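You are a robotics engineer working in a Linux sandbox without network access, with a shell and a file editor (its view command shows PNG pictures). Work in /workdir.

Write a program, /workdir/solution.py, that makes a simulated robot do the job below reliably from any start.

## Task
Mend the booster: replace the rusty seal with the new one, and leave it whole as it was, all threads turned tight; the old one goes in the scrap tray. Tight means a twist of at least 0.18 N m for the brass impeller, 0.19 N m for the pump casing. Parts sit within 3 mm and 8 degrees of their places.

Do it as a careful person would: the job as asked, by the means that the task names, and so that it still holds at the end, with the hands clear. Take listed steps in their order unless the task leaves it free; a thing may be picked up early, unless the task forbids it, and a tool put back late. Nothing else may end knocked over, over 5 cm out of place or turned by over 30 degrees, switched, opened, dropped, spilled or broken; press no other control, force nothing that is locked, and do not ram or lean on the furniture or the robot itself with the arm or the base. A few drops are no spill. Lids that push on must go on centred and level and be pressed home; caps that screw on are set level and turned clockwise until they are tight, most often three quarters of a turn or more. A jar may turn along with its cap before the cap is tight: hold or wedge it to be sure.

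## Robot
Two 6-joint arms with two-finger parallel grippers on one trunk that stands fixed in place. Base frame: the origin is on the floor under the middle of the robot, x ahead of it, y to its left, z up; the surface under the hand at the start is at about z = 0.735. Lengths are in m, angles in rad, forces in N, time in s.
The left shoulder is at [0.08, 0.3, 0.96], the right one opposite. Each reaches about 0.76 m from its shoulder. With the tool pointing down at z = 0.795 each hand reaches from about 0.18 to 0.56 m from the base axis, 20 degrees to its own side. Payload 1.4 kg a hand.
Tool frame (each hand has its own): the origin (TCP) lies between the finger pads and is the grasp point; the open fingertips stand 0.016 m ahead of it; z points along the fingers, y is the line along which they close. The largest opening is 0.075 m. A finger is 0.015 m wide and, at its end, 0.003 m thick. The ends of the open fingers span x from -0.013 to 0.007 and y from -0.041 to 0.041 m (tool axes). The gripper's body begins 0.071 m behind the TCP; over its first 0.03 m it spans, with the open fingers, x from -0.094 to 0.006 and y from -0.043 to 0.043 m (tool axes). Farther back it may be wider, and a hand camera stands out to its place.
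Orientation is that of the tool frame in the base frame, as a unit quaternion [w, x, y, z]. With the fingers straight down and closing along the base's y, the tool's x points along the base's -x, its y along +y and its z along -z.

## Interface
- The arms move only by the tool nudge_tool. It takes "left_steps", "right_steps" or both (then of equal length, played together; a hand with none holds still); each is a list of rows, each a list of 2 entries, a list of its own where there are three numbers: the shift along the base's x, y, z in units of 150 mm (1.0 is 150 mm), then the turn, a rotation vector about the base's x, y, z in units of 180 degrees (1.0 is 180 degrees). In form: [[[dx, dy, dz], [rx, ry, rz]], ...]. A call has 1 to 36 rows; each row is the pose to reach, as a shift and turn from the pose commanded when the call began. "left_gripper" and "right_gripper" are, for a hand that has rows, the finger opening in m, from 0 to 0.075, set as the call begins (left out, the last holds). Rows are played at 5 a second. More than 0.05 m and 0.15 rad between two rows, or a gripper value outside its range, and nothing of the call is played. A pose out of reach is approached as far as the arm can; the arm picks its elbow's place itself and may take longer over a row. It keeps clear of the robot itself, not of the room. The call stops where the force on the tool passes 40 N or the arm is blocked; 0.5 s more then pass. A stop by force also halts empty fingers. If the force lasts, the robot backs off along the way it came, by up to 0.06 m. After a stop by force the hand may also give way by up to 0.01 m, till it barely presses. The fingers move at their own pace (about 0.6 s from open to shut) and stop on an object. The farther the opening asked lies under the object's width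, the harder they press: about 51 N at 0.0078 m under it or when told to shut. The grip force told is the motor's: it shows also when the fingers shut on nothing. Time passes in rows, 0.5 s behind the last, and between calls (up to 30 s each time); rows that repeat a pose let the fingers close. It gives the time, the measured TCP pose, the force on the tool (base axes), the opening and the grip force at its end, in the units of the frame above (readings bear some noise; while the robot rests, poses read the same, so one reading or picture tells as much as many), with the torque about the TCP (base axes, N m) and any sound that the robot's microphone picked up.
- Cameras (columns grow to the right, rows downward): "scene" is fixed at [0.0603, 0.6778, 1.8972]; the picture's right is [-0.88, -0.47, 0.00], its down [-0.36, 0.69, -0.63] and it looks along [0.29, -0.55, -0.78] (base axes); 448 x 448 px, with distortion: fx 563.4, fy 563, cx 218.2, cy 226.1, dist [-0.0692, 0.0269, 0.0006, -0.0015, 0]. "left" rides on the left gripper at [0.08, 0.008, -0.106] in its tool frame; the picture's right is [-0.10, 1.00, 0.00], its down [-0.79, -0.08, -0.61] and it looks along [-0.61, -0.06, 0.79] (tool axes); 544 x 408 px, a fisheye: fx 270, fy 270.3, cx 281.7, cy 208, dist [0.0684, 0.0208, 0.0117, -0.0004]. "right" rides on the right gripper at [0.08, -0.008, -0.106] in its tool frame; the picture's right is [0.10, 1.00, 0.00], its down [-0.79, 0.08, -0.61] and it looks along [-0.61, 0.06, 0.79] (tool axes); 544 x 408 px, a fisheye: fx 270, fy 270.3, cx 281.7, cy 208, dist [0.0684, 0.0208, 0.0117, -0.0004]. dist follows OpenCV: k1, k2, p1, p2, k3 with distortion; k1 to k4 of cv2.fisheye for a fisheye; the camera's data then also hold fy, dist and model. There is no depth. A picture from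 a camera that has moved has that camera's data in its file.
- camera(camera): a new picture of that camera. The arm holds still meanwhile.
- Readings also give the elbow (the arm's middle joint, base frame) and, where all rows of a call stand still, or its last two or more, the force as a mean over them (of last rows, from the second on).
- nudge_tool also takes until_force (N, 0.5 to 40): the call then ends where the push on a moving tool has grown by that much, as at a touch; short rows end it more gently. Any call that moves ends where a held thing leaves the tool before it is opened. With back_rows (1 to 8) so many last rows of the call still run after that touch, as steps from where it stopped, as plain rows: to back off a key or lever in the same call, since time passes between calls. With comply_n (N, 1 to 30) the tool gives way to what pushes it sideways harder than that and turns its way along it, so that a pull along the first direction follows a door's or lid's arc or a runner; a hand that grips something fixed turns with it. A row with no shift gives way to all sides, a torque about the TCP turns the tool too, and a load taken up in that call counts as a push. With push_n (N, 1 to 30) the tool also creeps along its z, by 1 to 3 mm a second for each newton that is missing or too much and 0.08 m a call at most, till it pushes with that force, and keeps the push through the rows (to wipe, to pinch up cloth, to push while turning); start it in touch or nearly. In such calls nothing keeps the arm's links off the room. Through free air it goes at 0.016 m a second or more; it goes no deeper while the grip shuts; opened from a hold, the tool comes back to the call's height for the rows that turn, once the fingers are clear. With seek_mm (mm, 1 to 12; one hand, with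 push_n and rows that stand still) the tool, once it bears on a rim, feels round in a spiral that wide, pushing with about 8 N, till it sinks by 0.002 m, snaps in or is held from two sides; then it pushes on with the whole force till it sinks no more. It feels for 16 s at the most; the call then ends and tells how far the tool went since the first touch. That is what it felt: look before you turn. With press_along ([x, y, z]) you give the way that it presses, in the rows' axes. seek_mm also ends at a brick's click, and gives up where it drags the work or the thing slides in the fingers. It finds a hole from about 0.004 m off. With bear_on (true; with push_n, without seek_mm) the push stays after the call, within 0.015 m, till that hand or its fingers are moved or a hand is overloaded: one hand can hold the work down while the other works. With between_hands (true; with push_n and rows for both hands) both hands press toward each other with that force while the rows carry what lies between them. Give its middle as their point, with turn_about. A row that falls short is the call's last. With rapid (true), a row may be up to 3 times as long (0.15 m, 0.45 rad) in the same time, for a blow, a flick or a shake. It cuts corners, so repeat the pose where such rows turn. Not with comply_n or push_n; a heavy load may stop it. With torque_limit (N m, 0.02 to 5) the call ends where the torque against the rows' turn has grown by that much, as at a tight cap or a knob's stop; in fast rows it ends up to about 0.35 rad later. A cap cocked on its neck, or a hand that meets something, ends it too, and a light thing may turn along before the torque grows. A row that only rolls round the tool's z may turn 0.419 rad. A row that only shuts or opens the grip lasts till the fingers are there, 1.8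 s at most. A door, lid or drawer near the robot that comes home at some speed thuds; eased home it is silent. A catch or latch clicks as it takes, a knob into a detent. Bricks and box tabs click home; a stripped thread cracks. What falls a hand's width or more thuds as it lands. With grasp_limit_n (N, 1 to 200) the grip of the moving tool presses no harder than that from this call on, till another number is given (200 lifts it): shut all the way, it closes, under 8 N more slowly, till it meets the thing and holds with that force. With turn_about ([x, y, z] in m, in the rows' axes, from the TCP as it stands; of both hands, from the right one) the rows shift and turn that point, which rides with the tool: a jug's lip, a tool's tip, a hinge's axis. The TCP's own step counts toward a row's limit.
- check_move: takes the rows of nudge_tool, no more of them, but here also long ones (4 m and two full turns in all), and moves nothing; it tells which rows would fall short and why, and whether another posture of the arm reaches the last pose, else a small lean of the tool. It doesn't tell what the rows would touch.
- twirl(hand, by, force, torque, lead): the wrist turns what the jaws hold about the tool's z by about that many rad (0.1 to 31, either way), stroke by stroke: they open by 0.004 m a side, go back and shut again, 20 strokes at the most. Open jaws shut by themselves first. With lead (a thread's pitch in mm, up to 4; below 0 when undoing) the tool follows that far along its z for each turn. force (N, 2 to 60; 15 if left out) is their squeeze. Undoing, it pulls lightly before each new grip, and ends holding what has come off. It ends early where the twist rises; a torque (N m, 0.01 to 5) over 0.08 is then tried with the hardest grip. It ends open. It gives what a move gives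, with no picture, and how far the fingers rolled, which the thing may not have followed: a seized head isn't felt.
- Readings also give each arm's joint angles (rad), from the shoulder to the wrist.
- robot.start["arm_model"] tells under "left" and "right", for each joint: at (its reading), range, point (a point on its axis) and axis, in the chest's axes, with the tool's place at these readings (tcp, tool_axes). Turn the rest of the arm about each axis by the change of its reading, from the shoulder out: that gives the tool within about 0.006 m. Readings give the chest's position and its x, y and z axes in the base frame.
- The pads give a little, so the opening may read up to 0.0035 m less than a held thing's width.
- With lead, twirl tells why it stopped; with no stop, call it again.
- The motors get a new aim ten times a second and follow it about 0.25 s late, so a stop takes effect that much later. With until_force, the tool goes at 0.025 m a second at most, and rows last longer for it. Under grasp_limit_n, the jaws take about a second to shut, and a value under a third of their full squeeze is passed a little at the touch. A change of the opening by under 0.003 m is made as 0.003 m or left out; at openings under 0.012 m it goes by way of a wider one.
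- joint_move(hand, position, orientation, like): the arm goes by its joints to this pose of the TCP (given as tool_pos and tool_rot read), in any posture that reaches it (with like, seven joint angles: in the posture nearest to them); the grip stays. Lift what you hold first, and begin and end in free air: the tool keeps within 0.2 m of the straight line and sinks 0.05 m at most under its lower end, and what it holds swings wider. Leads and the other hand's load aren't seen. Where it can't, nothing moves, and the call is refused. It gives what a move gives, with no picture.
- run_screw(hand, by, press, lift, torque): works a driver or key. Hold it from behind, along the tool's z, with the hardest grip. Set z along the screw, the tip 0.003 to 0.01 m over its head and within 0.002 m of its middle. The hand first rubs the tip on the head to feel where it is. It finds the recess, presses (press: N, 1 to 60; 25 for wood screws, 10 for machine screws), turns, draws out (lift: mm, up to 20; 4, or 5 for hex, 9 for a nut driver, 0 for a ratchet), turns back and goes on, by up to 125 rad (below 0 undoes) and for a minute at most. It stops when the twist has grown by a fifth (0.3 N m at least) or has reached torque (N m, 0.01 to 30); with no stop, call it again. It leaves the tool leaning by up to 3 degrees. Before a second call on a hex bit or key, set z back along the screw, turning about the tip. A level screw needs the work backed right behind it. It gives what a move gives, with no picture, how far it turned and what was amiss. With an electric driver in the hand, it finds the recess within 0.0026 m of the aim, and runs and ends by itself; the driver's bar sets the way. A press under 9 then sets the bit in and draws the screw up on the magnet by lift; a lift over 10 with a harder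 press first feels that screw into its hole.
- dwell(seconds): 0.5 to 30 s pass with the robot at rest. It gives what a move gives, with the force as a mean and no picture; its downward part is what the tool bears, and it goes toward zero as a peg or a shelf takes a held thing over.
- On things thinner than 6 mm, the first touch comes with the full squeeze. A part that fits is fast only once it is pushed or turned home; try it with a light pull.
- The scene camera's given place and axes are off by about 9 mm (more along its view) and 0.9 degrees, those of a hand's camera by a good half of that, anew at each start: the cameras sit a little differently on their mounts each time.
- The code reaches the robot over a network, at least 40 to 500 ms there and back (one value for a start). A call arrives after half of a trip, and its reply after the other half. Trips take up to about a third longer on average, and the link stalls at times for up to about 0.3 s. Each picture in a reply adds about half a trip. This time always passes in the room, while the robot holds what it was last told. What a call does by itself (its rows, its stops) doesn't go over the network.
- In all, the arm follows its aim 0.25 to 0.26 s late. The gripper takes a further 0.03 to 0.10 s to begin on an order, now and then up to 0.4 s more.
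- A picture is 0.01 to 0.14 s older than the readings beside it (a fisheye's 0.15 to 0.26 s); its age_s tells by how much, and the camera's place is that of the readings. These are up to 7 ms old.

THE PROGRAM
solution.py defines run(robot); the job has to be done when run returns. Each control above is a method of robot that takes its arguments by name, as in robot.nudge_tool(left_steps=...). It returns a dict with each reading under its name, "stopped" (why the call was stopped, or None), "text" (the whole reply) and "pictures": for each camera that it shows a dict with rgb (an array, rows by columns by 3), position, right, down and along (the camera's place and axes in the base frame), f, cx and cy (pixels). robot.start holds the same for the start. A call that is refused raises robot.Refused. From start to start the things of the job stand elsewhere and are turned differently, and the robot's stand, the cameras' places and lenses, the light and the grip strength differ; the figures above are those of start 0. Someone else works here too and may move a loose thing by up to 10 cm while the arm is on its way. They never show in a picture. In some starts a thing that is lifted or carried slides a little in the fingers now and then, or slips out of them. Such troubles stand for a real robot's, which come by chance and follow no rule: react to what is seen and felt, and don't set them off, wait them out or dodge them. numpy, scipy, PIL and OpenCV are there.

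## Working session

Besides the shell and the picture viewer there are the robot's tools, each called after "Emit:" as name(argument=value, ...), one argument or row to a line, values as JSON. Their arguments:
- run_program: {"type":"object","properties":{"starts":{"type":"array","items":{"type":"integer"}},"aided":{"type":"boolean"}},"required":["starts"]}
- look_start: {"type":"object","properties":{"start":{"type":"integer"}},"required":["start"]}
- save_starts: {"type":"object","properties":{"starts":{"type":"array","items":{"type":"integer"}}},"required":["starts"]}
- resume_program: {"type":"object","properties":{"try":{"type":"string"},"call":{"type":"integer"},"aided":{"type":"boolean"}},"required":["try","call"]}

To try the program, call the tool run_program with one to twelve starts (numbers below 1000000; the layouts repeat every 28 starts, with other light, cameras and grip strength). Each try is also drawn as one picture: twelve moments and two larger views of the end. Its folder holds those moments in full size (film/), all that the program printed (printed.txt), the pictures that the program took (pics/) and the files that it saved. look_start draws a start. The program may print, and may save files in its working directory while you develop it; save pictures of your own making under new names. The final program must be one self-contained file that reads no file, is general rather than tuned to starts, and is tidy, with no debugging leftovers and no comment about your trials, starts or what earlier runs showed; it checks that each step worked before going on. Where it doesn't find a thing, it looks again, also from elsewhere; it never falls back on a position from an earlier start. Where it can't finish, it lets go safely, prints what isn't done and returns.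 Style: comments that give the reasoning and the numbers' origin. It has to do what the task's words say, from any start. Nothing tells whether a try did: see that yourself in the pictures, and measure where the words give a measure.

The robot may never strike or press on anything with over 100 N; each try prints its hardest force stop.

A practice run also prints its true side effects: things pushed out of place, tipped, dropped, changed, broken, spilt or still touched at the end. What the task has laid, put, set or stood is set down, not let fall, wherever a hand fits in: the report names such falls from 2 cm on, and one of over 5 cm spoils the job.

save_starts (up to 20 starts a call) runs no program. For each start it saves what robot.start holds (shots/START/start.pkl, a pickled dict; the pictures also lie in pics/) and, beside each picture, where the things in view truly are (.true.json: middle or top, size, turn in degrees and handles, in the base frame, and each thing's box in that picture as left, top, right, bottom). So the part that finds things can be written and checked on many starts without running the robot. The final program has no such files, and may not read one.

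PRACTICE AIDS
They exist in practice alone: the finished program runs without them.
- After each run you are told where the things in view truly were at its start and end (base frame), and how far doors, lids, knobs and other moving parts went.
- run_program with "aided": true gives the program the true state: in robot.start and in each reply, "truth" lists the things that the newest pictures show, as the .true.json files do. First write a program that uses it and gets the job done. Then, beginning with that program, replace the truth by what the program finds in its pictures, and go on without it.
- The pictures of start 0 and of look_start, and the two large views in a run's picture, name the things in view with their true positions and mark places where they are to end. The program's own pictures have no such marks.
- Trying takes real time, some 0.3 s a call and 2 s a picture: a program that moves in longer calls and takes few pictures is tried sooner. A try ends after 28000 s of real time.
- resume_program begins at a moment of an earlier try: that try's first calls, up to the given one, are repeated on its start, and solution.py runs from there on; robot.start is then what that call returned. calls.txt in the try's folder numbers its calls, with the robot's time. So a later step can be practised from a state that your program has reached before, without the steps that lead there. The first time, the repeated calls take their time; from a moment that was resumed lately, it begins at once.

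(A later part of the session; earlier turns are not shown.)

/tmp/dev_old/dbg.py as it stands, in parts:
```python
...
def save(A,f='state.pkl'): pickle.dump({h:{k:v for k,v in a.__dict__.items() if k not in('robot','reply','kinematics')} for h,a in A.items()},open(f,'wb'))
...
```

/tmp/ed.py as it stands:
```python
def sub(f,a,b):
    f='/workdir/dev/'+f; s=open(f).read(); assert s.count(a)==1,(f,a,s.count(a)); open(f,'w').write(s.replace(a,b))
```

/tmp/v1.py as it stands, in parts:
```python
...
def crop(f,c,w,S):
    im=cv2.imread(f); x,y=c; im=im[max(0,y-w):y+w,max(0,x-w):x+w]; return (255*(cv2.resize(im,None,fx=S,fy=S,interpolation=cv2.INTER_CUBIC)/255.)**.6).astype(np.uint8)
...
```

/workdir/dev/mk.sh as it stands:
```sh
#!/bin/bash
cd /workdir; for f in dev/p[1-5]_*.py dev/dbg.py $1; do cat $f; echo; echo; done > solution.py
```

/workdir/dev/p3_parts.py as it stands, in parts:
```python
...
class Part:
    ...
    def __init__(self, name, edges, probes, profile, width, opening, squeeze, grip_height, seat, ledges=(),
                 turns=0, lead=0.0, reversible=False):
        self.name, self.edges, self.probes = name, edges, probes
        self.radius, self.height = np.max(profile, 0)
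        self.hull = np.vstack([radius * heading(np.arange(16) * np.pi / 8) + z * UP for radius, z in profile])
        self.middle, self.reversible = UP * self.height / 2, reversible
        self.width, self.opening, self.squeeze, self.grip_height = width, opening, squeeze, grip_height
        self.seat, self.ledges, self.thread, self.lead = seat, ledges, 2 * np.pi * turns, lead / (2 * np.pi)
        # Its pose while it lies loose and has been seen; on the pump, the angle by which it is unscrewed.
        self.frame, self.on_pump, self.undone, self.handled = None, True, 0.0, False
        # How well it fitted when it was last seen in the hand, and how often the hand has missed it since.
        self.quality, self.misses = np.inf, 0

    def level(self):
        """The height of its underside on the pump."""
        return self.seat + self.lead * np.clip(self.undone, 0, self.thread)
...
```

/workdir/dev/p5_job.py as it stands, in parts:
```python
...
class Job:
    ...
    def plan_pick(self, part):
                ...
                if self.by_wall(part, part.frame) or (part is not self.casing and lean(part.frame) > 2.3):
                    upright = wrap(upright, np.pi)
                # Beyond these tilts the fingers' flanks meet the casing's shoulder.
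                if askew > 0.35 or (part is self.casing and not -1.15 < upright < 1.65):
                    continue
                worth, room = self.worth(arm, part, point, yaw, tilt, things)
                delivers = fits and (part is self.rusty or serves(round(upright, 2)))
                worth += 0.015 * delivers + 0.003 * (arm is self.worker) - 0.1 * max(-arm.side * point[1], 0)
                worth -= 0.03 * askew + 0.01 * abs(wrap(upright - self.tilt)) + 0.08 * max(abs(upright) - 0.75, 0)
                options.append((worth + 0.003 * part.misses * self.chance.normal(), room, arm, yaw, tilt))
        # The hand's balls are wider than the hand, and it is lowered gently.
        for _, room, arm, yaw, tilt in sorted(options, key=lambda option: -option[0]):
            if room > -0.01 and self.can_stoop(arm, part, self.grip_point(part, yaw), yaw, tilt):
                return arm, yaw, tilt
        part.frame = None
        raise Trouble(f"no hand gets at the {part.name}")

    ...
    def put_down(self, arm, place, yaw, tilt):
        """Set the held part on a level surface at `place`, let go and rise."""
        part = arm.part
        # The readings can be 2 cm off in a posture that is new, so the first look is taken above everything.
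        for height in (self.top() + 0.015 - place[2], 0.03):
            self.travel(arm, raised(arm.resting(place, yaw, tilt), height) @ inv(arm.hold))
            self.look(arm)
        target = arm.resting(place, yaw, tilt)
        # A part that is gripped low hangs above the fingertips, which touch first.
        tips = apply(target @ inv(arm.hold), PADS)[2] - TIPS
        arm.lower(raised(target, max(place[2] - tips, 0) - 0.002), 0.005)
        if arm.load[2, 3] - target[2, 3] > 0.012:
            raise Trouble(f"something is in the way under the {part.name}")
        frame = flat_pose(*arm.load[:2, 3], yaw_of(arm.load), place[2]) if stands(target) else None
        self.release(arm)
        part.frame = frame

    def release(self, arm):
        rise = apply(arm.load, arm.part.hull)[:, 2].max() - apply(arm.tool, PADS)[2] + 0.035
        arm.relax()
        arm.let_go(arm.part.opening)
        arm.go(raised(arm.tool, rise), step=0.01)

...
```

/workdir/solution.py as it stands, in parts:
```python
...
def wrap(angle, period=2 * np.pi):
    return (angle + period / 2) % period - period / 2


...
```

View /workdir/runs/040_start219/film.png

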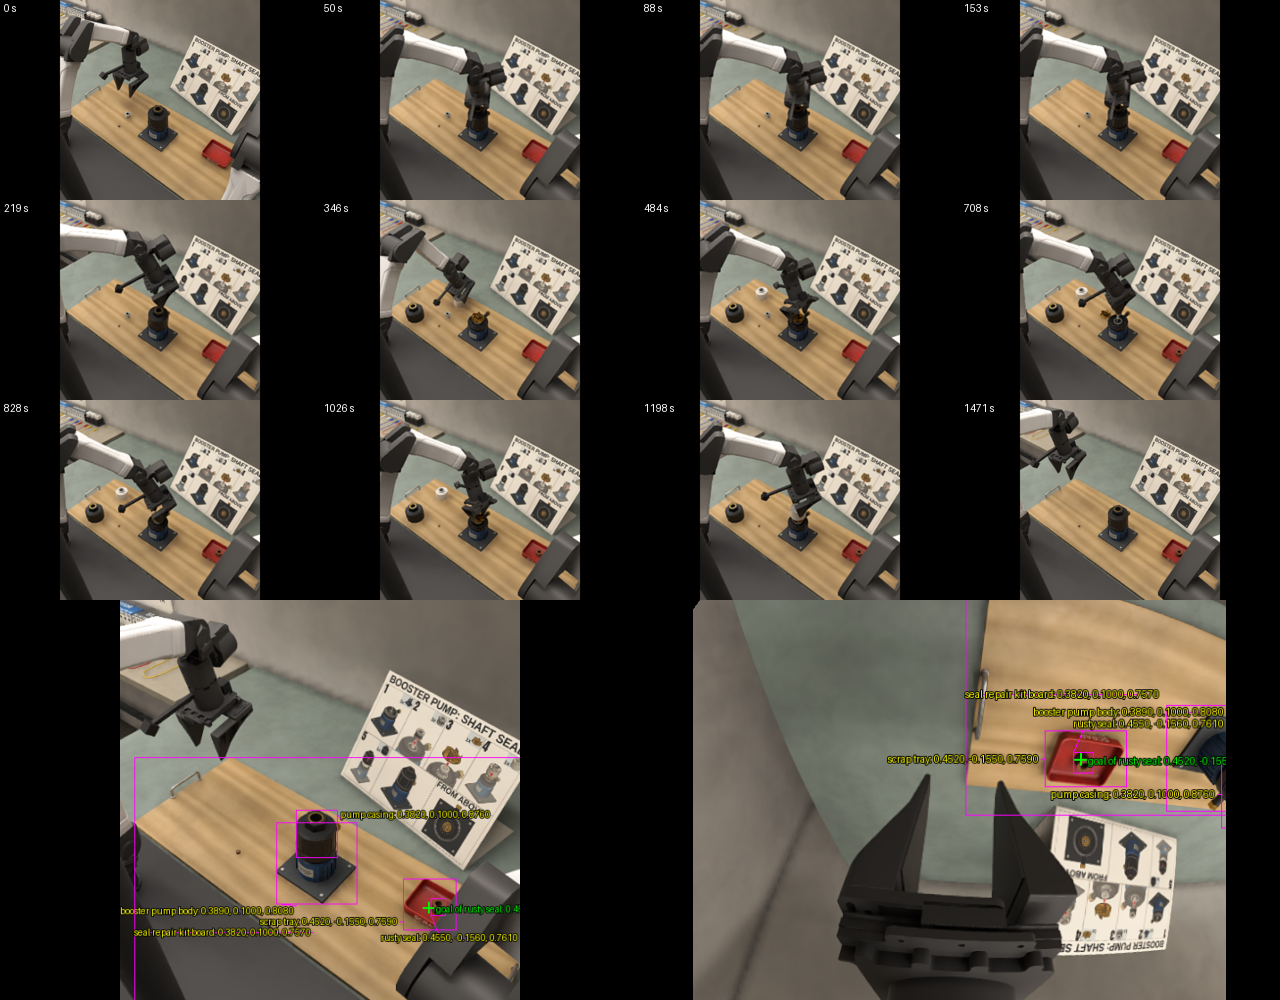

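```bash
cd /workdir; ls runs/040_start219 runs/040_start219/film; ls runs/040_start219/pics | head; ls runs/040_start219/pics | wc -l; sed -n 1,12p runs/040_start219/calls.txt | cut -c1-260; tail -30 runs/040_start219/calls.txt | cut -c1-260
```

```text
runs/040_start219:
calls.txt
film
film.png
pics
printed.txt
solution.py

runs/040_start219/film:
00_0s.png
01_50s.png
02_88s.png
03_153s.png
04_219s.png
05_346s.png
06_484s.png
07_708s.png
08_828s.png
09_1026s.png
10_1198s.png
11_1471s.png
000_left.json
000_left.png
000_right.json
000_right.png
000_scene.json
000_scene.png
002_right.json
002_right.png
006_left.json
006_left.png
208
1 3.1 s nudge_tool
2 3.4 s camera
3 6.5 s nudge_tool
4 9.8 s nudge_tool
5 10.1 s camera
6 13.2 s nudge_tool
7 13.5 s camera
8 18.2 s nudge_tool
9 18.5 s camera
10 22.0 s nudge_tool
11 22.2 s camera
12 25.7 s nudge_tool
684 1387.3 s camera
685 1390.6 s nudge_tool
686 1393.8 s nudge_tool
687 1397.0 s nudge_tool
688 1399.5 s nudge_tool
689 1406.5 s nudge_tool
690 1407.6 s nudge_tool
691 1409.2 s nudge_tool
692 1414.6 s nudge_tool
693 1414.8 s camera
694 1418.2 s nudge_tool
695 1420.5 s nudge_tool
696 1427.5 s nudge_tool
697 1428.6 s nudge_tool
698 1430.2 s nudge_tool
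699 1435.5 s nudge_tool
700 1435.8 s camera
701 1439.1 s nudge_tool
702 1441.8 s nudge_tool
703 1448.8 s nudge_tool
704 1456.9 s nudge_tool
705 1458.2 s nudge_tool
706 1459.6 s nudge_tool
707 1461.0 s nudge_tool
708 1462.2 s nudge_tool
709 1463.8 s nudge_tool
710 1465.5 s nudge_tool
711 1465.8 s camera
712 1467.2 s nudge_tool
713 1470.6 s nudge_tool
```

```bash
cd /workdir; cat > /tmp/mont.py <<'E'
import sys,glob,os
from PIL import Image, ImageDraw
run=sys.argv[1]; lo,hi=int(sys.argv[2]),int(sys.argv[3]); out=sys.argv[4]
fs=[f for f in sorted(glob.glob(f'runs/{run}/pics/*.png')) if 'scene' not in f and lo<=int(os.path.basename(f).split('_')[0])<=hi]
W,H=200,150; cols=8; rows=-(-len(fs)//cols)
m=Image.new('RGB',(W*cols,H*rows))
for k,f in enumerate(fs):
    im=Image.open(f).crop((110,60,450,315)).resize((W,H)); ImageDraw.Draw(im).text((2,2),os.path.basename(f)[:-4],fill=(255,255,0))
    m.paste(im,(W*(k%cols),H*(k//cols)))
m.save(out); print(len(fs))
E
python3 /tmp/mont.py 040_start219 200 713 /tmp/m219.png; for s in 208 209 210 211 212 213 214 215 216 217 218 219; do cat runs/040_start$s/printed.txt | tr '\n' ' '; ls runs/040_start$s/pics/*.png | wc -l; done
```

```text
62
The seal is replaced and both threads are tight. 88
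The seal is replaced and both threads are tight. 85
The seal is replaced and both threads are tight. 85
The seal is replaced and both threads are tight. 87
The seal is replaced and both threads are tight. 83
The seal is replaced and both threads are tight. 83
The seal is replaced and both threads are tight. 90
The seal is replaced and both threads are tight. 83
The seal is replaced and both threads are tight. 84
The seal is replaced and both threads are tight. 88
The seal is replaced and both threads are tight. 83
The seal is replaced and both threads are tight. 104
```

View /tmp/m219.png

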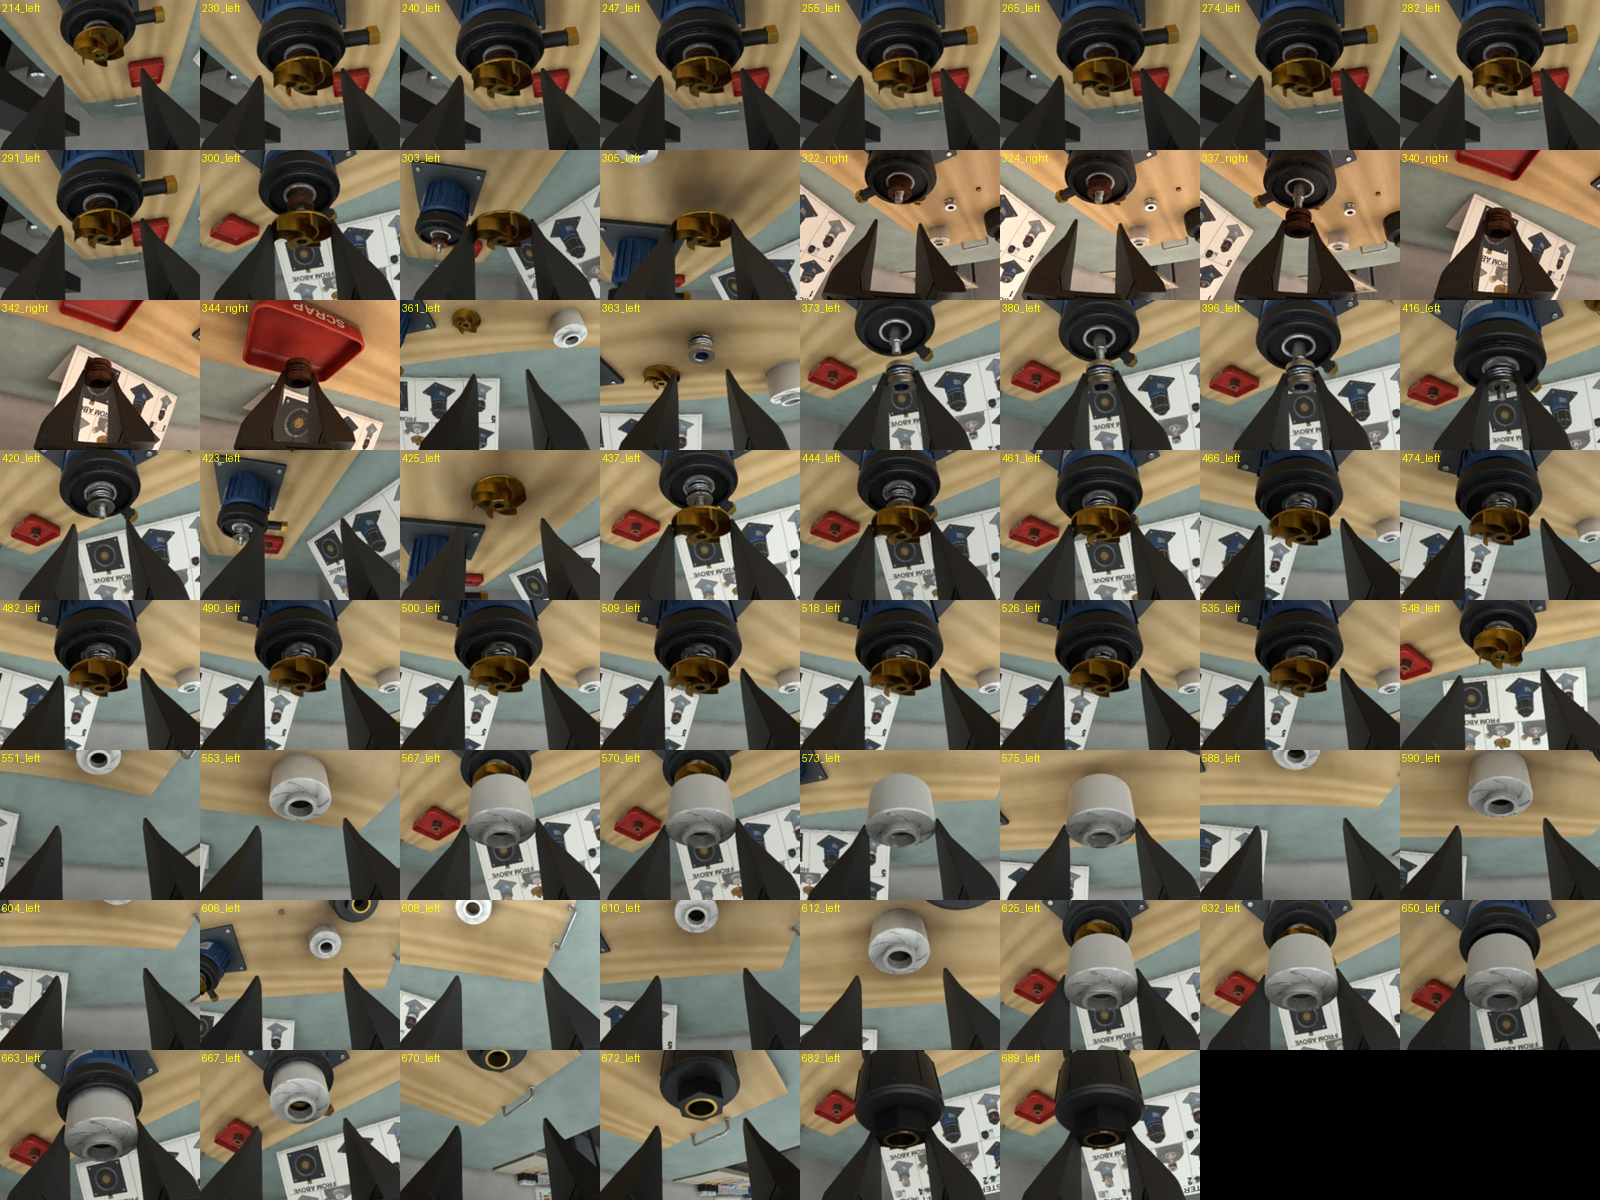

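```bash
cd /workdir; grep -n camera runs/040_start219/calls.txt | awk -F'[: ]' '{printf "%s(%s) ", $2,$3}'; echo; ls runs/040_start219/pics/*.png | xargs -n1 basename | tr '\n' ' ' | sed 's/.png//g'; echo; cat dev/dbg.py | head -80; grep -n -i "trouble" runs/039_start*/log.txt | cut -c1-200
```

```text
2(3.4) 5(10.1) 7(13.5) 9(18.5) 11(22.2) 13(26.0) 15(28.9) 29(57.5) 36(77.0) 43(96.3) 50(115.6) 57(134.9) 67(161.1) 78(187.9) 80(191.7) 83(205.6) 86(219.6) 88(221.4) 102(249.1) 104(252.0) 119(273.6) 121(275.1) 132(296.7) 135(301.7) 140(311.7) 142(314.5) 144(319.9) 146(326.9) 148(329.1) 160(351.3) 162(354.1) 177(378.2) 191(408.7) 200(434.9) 207(454.8) 214(474.8) 223(500.9) 231(524.1) 238(544.2) 247(567.1) 255(592.3) 258(596.9) 260(599.4) 276(626.1) 278(627.7) 290(652.4) 293(657.6) 295(659.3) 297(661.7) 313(685.1) 315(687.5) 325(707.7) 331(720.4) 347(738.4) 366(760.1) 370(764.9) 373(769.4) 375(771.8) 386(792.4) 393(806.1) 410(825.3) 414(832.1) 422(854.2) 429(876.1) 437(901.2) 446(929.7) 455(957.8) 463(983.2) 471(1008.6) 479(1035.3) 492(1066.1) 495(1071.5) 497(1073.7) 510(1098.2) 513(1101.7) 516(1106.2) 518(1108.7) 531(1124.7) 533(1126.9) 546(1148.8) 548(1151.3) 550(1157.8) 552(1163.1) 554(1165.3) 567(1189.4) 573(1198.0) 591(1218.3) 604(1232.6) 608(1237.9) 611(1243.6) 613(1245.9) 622(1262.3) 629(1274.4) 655(1304.2) 662(1320.6) 670(1345.1) 677(1366.1) 684(1387.3) 693(1414.8) 700(1435.8) 711(1465.8) 
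000_left 000_right 000_scene 002_right 006_left 009_left 011_left 014_left 017_left 019_left 038_left 048_left 058_left 068_left 077_left 090_left 103_left 106_left 110_right 114_left 116_left 132_left 134_left 151_left 153_left 165_left 168_left 174_left 176_left 178_left 181_left 183_left 196_left 198_left 214_left 230_left 240_left 247_left 255_left 265_left 274_left 282_left 291_left 300_left 303_left 305_left 322_right 324_right 337_right 340_right 342_right 344_right 361_left 363_left 373_left 380_left 396_left 416_left 420_left 423_left 425_left 437_left 444_left 461_left 466_left 474_left 482_left 490_left 500_left 509_left 518_left 526_left 535_left 548_left 551_left 553_left 567_left 570_left 573_left 575_left 588_left 590_left 604_left 606_left 608_left 610_left 612_left 625_left 632_left 650_left 663_left 667_left 670_left 672_left 682_left 689_left 715_left 722_left 731_left 738_left 745_left 755_left 762_left 773_left 
import pickle, traceback, time as _time
np.set_printoptions(suppress=True,linewidth=250,precision=4)
_LOG=[]; _REP=[]; _T={}; _S=dict(calls=0,t=0,pics=0,depth=0)
_NAMES={'casing':'pump casing','diffuser':'white diffuser','impeller':'brass impeller','rusty seal':'rusty seal','new seal':'new seal'}
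def mm(v): return '['+' '.join(f'{x*1000:.1f}' for x in np.ravel(v))+']'
def dg(v): return '['+' '.join(f'{np.degrees(x):.1f}' for x in np.ravel(v))+']'
def log(*a): _LOG.append(f"{_S['calls']:4d} {_S['t']:6.1f} "+'  '*_S['depth']+' '.join(str(x) for x in a))
class _Proxy:
    def __init__(s,r): s.r=r; s.Refused=getattr(r,'Refused',KeyError); s.start=r.start; s.note(s.keep(r.start))
    def note(s,rep):
        _S['t']=rep.get('t',_S['t'])
        for t in rep.get('truth',[]) or []:
            if 'centre' in t: _T[t['name']]=t
        for k,v in rep.items():
            if 'sound' in k or 'hear' in k or 'microphone' in k: log('SOUND',k,v)
        if rep.get('stopped'): log('STOP',rep['stopped'][:110])
        for k in rep:
            if 'out of reach' in k: log('REACH',k,rep[k])
        return rep
    def keep(s,rep):
        r=dict(rep); r['pictures']={c:{k:v for k,v in p.items() if k!='rgb'} for c,p in (rep.get('pictures') or {}).items()}; _REP.append(r); return rep
    def nudge_tool(s,**k): _S['calls']+=1; return s.note(s.keep(s.r.nudge_tool(**k)))
    def camera(s,**k): _S['calls']+=1; _S['pics']+=1; return s.note(s.keep(s.r.camera(**k)))
def _truth(part,frame):
    t=_T.get(_NAMES[part.name]); b=_T.get('seal repair kit board')
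    if not t or not b or frame is None: return ''
    c=np.array(t['centre'])-np.r_[b['centre'][:2],0]
    return f"err {mm(apply(frame,UP*part.height/2)-c)} ttilt {t['tilt']} tyaw {t['yaw']}"
def _wrap(cls,name,after=None,before=None):
    f=getattr(cls,name)
    def g(self,*a,**k):
        pre=before(self,*a,**k) if before else None
        _S['depth']+=1
        try: r=f(self,*a,**k)
        finally: _S['depth']-=1
        if after: after(self,r,pre,*a,**k)
        return r
    setattr(cls,name,g)
def _look(j,r,pre,arm,**k):
    f=j.fit; s=gap(arm.tool,pre)
    log('look',arm.name[0],mm(apply(arm.tool,PADS)),f'y{np.degrees(yaw_of(arm.tool)):.0f} sh {f.share():.2f}/{f.count()} sur',mm(s[:3]),dg(s[3:]),'pump',mm(j.pump[:2,3]),dg(yaw_of(j.pump)),
        *(['| LOAD',mm(arm.load[:3,3]),dg(arm.load[:2,2]),f'sh {j.load_fit.share():.2f} c {j.load_fit.colour:.2f} hold',mm(arm.hold[:3,3]),_truth(arm.part,arm.load)] if arm.part else []))
_wrap(Job,'look',_look,lambda j,arm,**k:arm.tool)
def _pf(j): return '' if j.part_fit is None else f'sh {j.part_fit.share():.2f} c {j.part_fit.colour:.2f}'
def _pose(part): return ['ON PUMP'] if part.on_pump else [mm(apply(part.frame,part.middle)),'lean',dg(lean(part.frame)),dg(np.arctan2(part.frame[1,2],part.frame[0,2])),_truth(part,part.frame)] if part.frame is not None else ['NONE']
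_wrap(Job,'follow',lambda j,r,pre,p,part:log('loose',part.name,*_pose(part),_pf(j)))
_wrap(Job,'sightings',lambda j,r,pre,p,part:log('sight',' '.join(f'{mm(apply(F,part.middle)//.001*.001).replace(".0","")}L{np.degrees(lean(F)):.0f} {f.share():.2f}/{f.quality:.2f}{o:+.2f}' for F,f,o in r)))
_wrap(Job,'find_part',lambda j,r,pre,part,*a:log('FOUND',part.name,*_pose(part),f'{j.confirmed[1][0]:.2f} views {len(j.confirmed[0][0][2])}'))
_wrap(Job,'height_on_pump',lambda j,r,pre,p,part:log('on_pump',part.name,_pf(j),*([mm(r-part.seat),_truth(part,pose(j.on_axis(r)))] if r else ['NONE'])))
_wrap(Job,'see_tray',lambda j,r,pre,p:log('tray',r,j.tray,_T.get('scrap tray',{}).get('centre')))
_wrap(Job,'get_bearings',lambda j,r,pre,arm:log('bearings',arm.name,'shift',mm(arm.shift),'off',dg(arm.offsets),'wood',arm.wood,_T.get('seal repair kit board',{}).get('centre')))
_wrap(Job,'choose_worker',lambda j,r,pre:log('worker',j.worker.name,dg(j.tilt),dg(j.window)))
_wrap(Job,'plan_pick',lambda j,r,pre,part:log('plan_pick',r[0].name,dg(r[1:])))
_wrap(Job,'plan_spot',lambda j,r,pre,*a:log('spot',mm(r[0]),dg(r[1:])))
_wrap(Job,'grip',lambda j,r,pre,arm,part,place:log('grip',r,f'w {arm.width}','pads-place',mm(apply(arm.tool,PADS)-place[:3,3])))
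_wrap(Job,'swing',lambda j,r,pre,arm,*a,**k:log('swing',dg(a[0]),'undone',dg(arm.part.undone),'lag',dg(wrap(yaw_of(arm.tool)-yaw_of(arm.aim))),'T',arm.twist,'F',arm.reply[arm.name+'_force'],'w',arm.width,_truth(arm.part,arm.load) if arm.part else ''))
_wrap(Job,'comes_free',lambda j,r,pre,arm,*a:log('free',r,mm(arm.tool[2,3]-pre)),lambda j,arm,*a:arm.tool[2,3])
_wrap(Job,'met',lambda j,r,pre,arm,part,f:log('met',mm(f[:3,3]),dg(f[:3,2]),_pf(j),_truth(part,f),'tool',mm(arm.tool[:3,3]),dg(arm.angles)))
_wrap(Job,'plan_meeting',lambda j,r,pre,g,t:log('MEETING',dg(tilt_of(g.hold)),r[0] is not None and r[0][:3,:3].round(2).tolist()))
_wrap(Job,'tighten',lambda j,r,pre,arm:log('TIGHT',r,arm.twist))
_wrap(Job,'blocked',lambda j,r,pre,arm,l:log('BLOCKED at',l,mm(arm.load[:3,3])))
_wrap(Arm,'settle',lambda a,r,pre,t,tol:log('settle',_S['calls']-pre,mm(gap(t,a.load)[:3]),dg(gap(t,a.load)[3:])) if _S['calls']>pre else None,lambda *a:_S['calls'])
def _step(a,r,pre,*x,**k):
    if 'path' in _S: _S['path'].append(a.load[:3,3]-_S['goal'][:3,3])
_wrap(Arm,'play',_step)
def _lb(a,t,*x,**k): _S['path']=[]; _S['goal']=t
_wrap(Arm,'lower',lambda a,r,pre,t,*x,**k:log('lower',r,f'to {t[2,3]*1000:.1f} lag',mm(a.tool[2,3]-a.aim[2,3]),' '.join(mm(p) for p in _S.pop('path')[-9:])),_lb)
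def _save(j,name):
    def b(job,*a):
        log('=====',name,*[getattr(x,'name','') for x in a])
    return b
for _n in ('take_off','put_on','pick','insert','screw_on','put_down','lift_out','find_part','withdraw'): _wrap(Job,_n,None,(lambda n:lambda j,*a,**k:log('==',n,*[x if isinstance(x,str) else getattr(x,'name','') for x in a]))(_n))
def _state(j):
    ix=lambda x,l:None if x is None else l.index(x)
    return dict(job={k:v for k,v in vars(j).items() if k in('pump','tray','tilt','window','avoided')},active=ix(j.active,j.arms),worker=ix(j.worker,j.arms),
      arms=[dict({k:v for k,v in vars(a).items() if k not in('robot','part','kinematics','reply')},part=ix(a.part,j.parts)) for a in j.arms],
      parts=[{k:v for k,v in vars(p).items() if k in('frame','on_pump','undone','quality','handled','misses')} for p in j.parts],start=_REP[0])
def _keep(j,*a,**k): pickle.dump(_state(j),open(f"state_{_S['calls']}.pkl",'wb'))
def _restore(robot,f):
    st=pickle.load(open(f,'rb')); now=robot.start; robot.start=st['start']; j=Job(robot); vars(j).update(st['job']); _REP[0]=st['start']
runs/039_start198/log.txt:112: 207  483.0 TROUBLE the impeller slips out of the fingers
runs/039_start198/log.txt:173: 315  674.1 TROUBLE the new seal slips out of the fingers
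runs/039_start198/log.txt:311: 583 1191.0 TROUBLE the casing doesn't stay as it is gripped
runs/039_start200/log.txt:120: 235  570.8 TROUBLE the rusty seal hasn't come off
runs/039_start200/log.txt:288: 565 1249.4 TROUBLE the casing slips out of the fingers
runs/039_start203/log.txt:61: 108  238.3 TROUBLE the diffuser slips out of the fingers
runs/039_start206/log.txt:47:  75  179.8 TROUBLE the casing slips out of the fingers
```

```bash
cd /workdir; python3 /tmp/mont.py 040_start219 60 200 /tmp/m219a.png; sed -n 108,135p runs/039_start200/log.txt | cut -c1-230
```

```text
21
 205  517.6       look r [-103.6 -100.2 891.7] y-12 sh 0.72/295 sur [-0.1 0.3 -0.5] [0.2 -0.5 -0.3] pump [1.6 -0.2] [0.5] | LOAD [-96.3 -101.4 882.2] [0.1 -0.1] sh 0.53 c 0.88 hold [-4.3 0.3 18.8] err [5.7 -1.4 -1.8] ttilt 0 tyaw 
 207  520.6       look r [-110.1 -102.9 787.8] y-12 sh 0.67/228 sur [0.4 -2.2 0.8] [0.0 0.2 -0.3] pump [1.6 -0.2] [0.5] | LOAD [-104.2 -104.0 778.8] [0.5 0.0] sh 0.68 c 0.92 hold [-3.3 0.2 17.8] err [2.9 -1.9 -1.2] ttilt 1 tyaw -1
 216  533.6       lower False to 749.5 lag [7.9] [-2.0 -2.3 22.5] [0.5 0.1 18.1] [1.4 1.5 14.5] [-0.2 0.4 9.2] [0.5 0.9 4.0] [0.7 0.9 1.8] [0.8 0.7 1.7] [0.3 1.1 1.5] [0.8 0.8 1.5]
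 219  539.0   == take_off rusty seal
 222  544.9     look r [-1.7 2.4 902.3] y40 sh 0.89/308 sur [-1.4 3.2 0.2] [-0.2 0.3 1.0] pump [1.6 -0.2] [0.5]
 224  547.1     look r [0.7 1.1 900.9] y39 sh 0.89/309 sur [-0.1 -0.1 -0.3] [0.0 -0.1 -0.0] pump [1.6 -0.2] [0.5]
 224  547.1     on_pump rusty seal sh 0.51 c 0.79 [-0.4] err [1.6 -0.2 -0.4] ttilt 0 tyaw -90.0
 226  554.6     settle 2 [-0.2 0.2 -0.9] [-0.3 -0.1 0.1]
 232  562.7     lower True to 862.3 lag [3.2] [0.9 0.6 40.7] [-0.9 0.0 31.7] [-0.0 0.8 25.3] [-0.3 -0.7 15.8] [0.6 0.9 9.4] [-0.2 -0.1 0.9]
 233  565.6     grip True w 0.0247 pads-place [-0.7 0.5 17.0]
 233  565.6     == lift_out right
 235  570.8       look r [0.2 -1.7 895.4] y39 sh 0.86/311 sur [0.6 -0.6 -0.2] [-0.0 -0.0 -0.2] pump [1.6 -0.2] [0.5] | LOAD [0.6 -1.2 865.1] [-1.7 -1.4] sh 0.65 c 0.83 hold [11.0 0.1 34.4] err [0.3 -1.5 1.1] ttilt 0 tyaw -97.0
 235  570.8 TROUBLE the rusty seal hasn't come off
 235  570.8 TRUTH casing [-96.0 -297.0 783.0] t0 y-90.0 | diffuser [-58.0 -179.0 771.0] t0 y-109.0 | impeller [-102.0 -96.0 754.0] t0 y-110.0 | rusty seal [0.0 0.0 874.0] t0 y-97.0 | new seal [-129.0 211.0 757.0] t0 y-132.0
 235  570.8 == withdraw rusty seal
 238  574.9   look r [-1.1 -2.8 905.7] y39 sh 0.89/317 sur [-0.0 -0.3 0.2] [-0.0 0.1 -0.1] pump [1.6 -0.2] [0.5] | LOAD [-0.7 -2.3 875.1] [-1.4 -0.9] sh 0.74 c 0.83 hold [10.6 0.0 34.9] err [1.1 -0.4 1.1] ttilt 1 tyaw -97.0
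 238  574.9   spot [20.0 -140.0 777.6] [22.5 23.9]
 238  574.9   == put_down right   
 241  579.5     look r [20.8 -139.0 915.0] y22 sh 0.85/342 sur [1.2 1.7 1.0] [0.5 -0.1 -0.3] pump [1.6 -0.2] [0.5] | LOAD [20.4 -138.7 884.3] [0.5 -0.1] sh 0.71 c 0.81 hold [10.5 0.0 35.1] err [1.5 -0.7 0.3] ttilt 3 tyaw -113.0
 243  582.4     look r [19.3 -141.0 810.4] y22 sh 0.77/238 sur [1.7 -0.8 0.3] [0.2 -0.0 0.3] pump [1.6 -0.2] [0.5] | LOAD [19.0 -140.7 779.8] [0.0 -0.1] sh 0.71 c 0.93 hold [10.6 -0.0 34.9] err [2.0 -1.7 -0.2] ttilt 2 tyaw -113.0
 252  595.5     lower False to 745.0 lag [7.6] [-0.5 -0.5 29.2] [1.0 0.1 24.4] [0.2 -0.3 19.7] [0.6 0.3 15.1] [0.5 0.5 9.5] [-0.3 -0.5 4.5] [0.3 -0.2 2.2] [1.0 -0.3 1.7] [0.8 0.6 1.4]
 255  600.4   == take_off rusty seal
 255  600.4     == pick rusty seal
 255  600.4       plan_pick right [22.5 16.0]
 257  602.6       look r [19.2 -140.4 905.3] y22 sh 0.85/353 sur [-0.7 0.6 -0.1] [-0.1 0.1 -0.4] pump [1.6 -0.2] [0.5]
 257  602.6       loose rusty seal [21.8 -140.1 757.0] lean [0.0] [0.0] err [1.8 -1.1 0.0] ttilt 0 tyaw -113.0 sh 0.91 c 0.81
 259  605.6       look r [22.5 -140.1 796.2] y23 sh 0.77/217 sur [1.0 -0.4 0.1] [0.1 -0.2 0.3] pump [1.6 -0.2] [0.5]
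 259  605.6       loose rusty seal [22.0 -140.5 757.0] lean [0.0] [0.0] err [2.0 -1.5 0.0] ttilt 0 tyaw -113.0 sh 0.84 c 0.98
```

View /tmp/m219a.png

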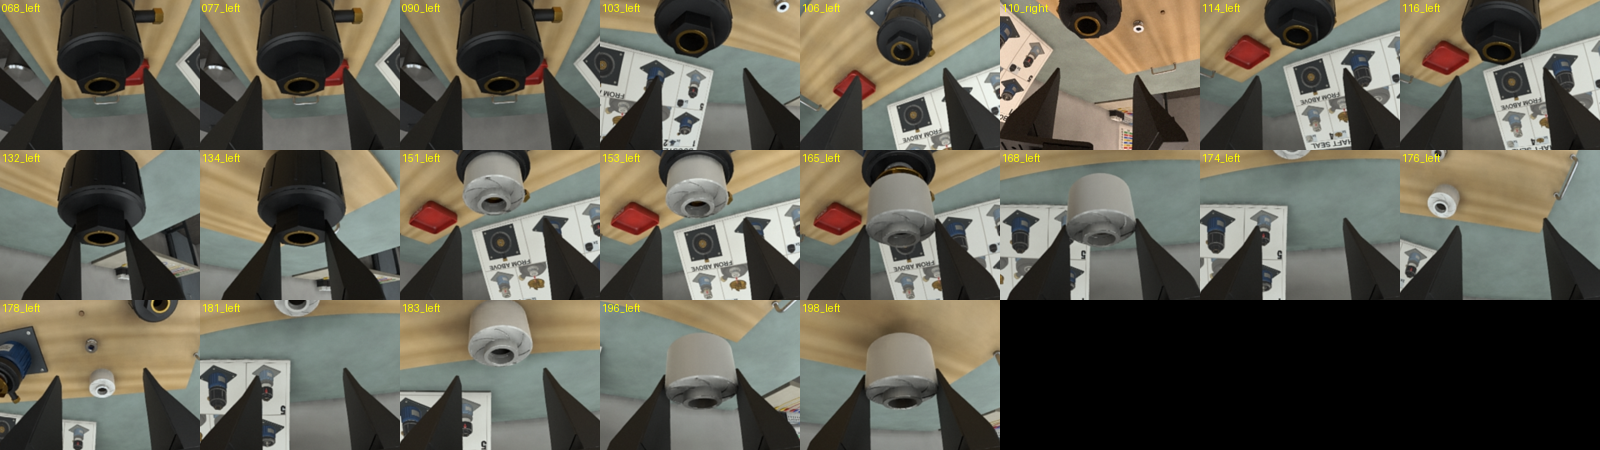

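```bash
cd /workdir; cat /tmp/ed.py; cat > /tmp/e1.py <<'E'
exec(open('/tmp/ed.py').read())
sub('p3_parts.py','''        self.quality, self.misses = np.inf, 0
''','''        self.quality, self.misses = np.inf, 0
        # The heading of the hand that set it down.
        self.heading = np.nan
''')
sub('p5_job.py','''                worth -= 0.03 * askew +''','''                # Taken up as it was set down, a part goes back into the pump turned as it was.
                worth += 0.01 * (not part.misses and abs(wrap(yaw - part.heading)) < 0.05)
                worth -= 0.03 * askew +''')
sub('p5_job.py','''        self.release(arm)
        part.frame = frame
''','''        self.release(arm)
        part.frame, part.heading = frame, yaw
''')
E
python3 /tmp/e1.py; dev/mk.sh; grep -n "heading = \|part.heading" solution.py; sed -n 80,120p dev/dbg.py | cut -c1-220
```

```text
def sub(f,a,b):
    f='/workdir/dev/'+f; s=open(f).read(); assert s.count(a)==1,(f,a,s.count(a)); open(f,'w').write(s.replace(a,b))
606:        self.heading = np.nan
1460:                worth += 0.01 * (not part.misses and abs(wrap(yaw - part.heading)) < 0.05)
1584:        part.frame, part.heading = frame, yaw
    st=pickle.load(open(f,'rb')); now=robot.start; robot.start=st['start']; j=Job(robot); vars(j).update(st['job']); _REP[0]=st['start']
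    j.active=None if st['active'] is None else j.arms[st['active']]; j.worker=j.arms[st['worker']]
    for a,d in zip(j.arms,st['arms']): vars(a).update(d); a.part=None if d['part'] is None else j.parts[d['part']]
    for p,d in zip(j.parts,st['parts']): vars(p).update(d)
    return j
def _where(*a,**k):
    b=_T.get('seal repair kit board')
    if b: log('TRUTH',' | '.join(f"{n} {mm(np.array(_T[m]['centre'])-np.r_[b['centre'][:2],0])} t{_T[m]['tilt']} y{_T[m]['yaw']}" for n,m in _NAMES.items() if m in _T))
def _note(j,t): log('TROUBLE',t); _keep(j); _where()
for _n in ('take_off','put_on'): _wrap(Job,_n,None,_keep)
Job.note=_note
_run=run
def run(robot):
    t0=_time.process_time()
    try: (globals().get('_exp') or _run)(_Proxy(robot))
    except Exception: s=traceback.format_exc(); log(s); print(s[-900:])
    finally:
        _where(); print(_LOG[-1][:300]); log('END'); print('\n'.join([' '.join(l[:4].split()+l[11:260].split()) for l in _LOG[:-2] if any(w in l for w in('TROUBLE','FOUND','BLOCKED','STOP stopped','DROP')) and 'torque gr
```

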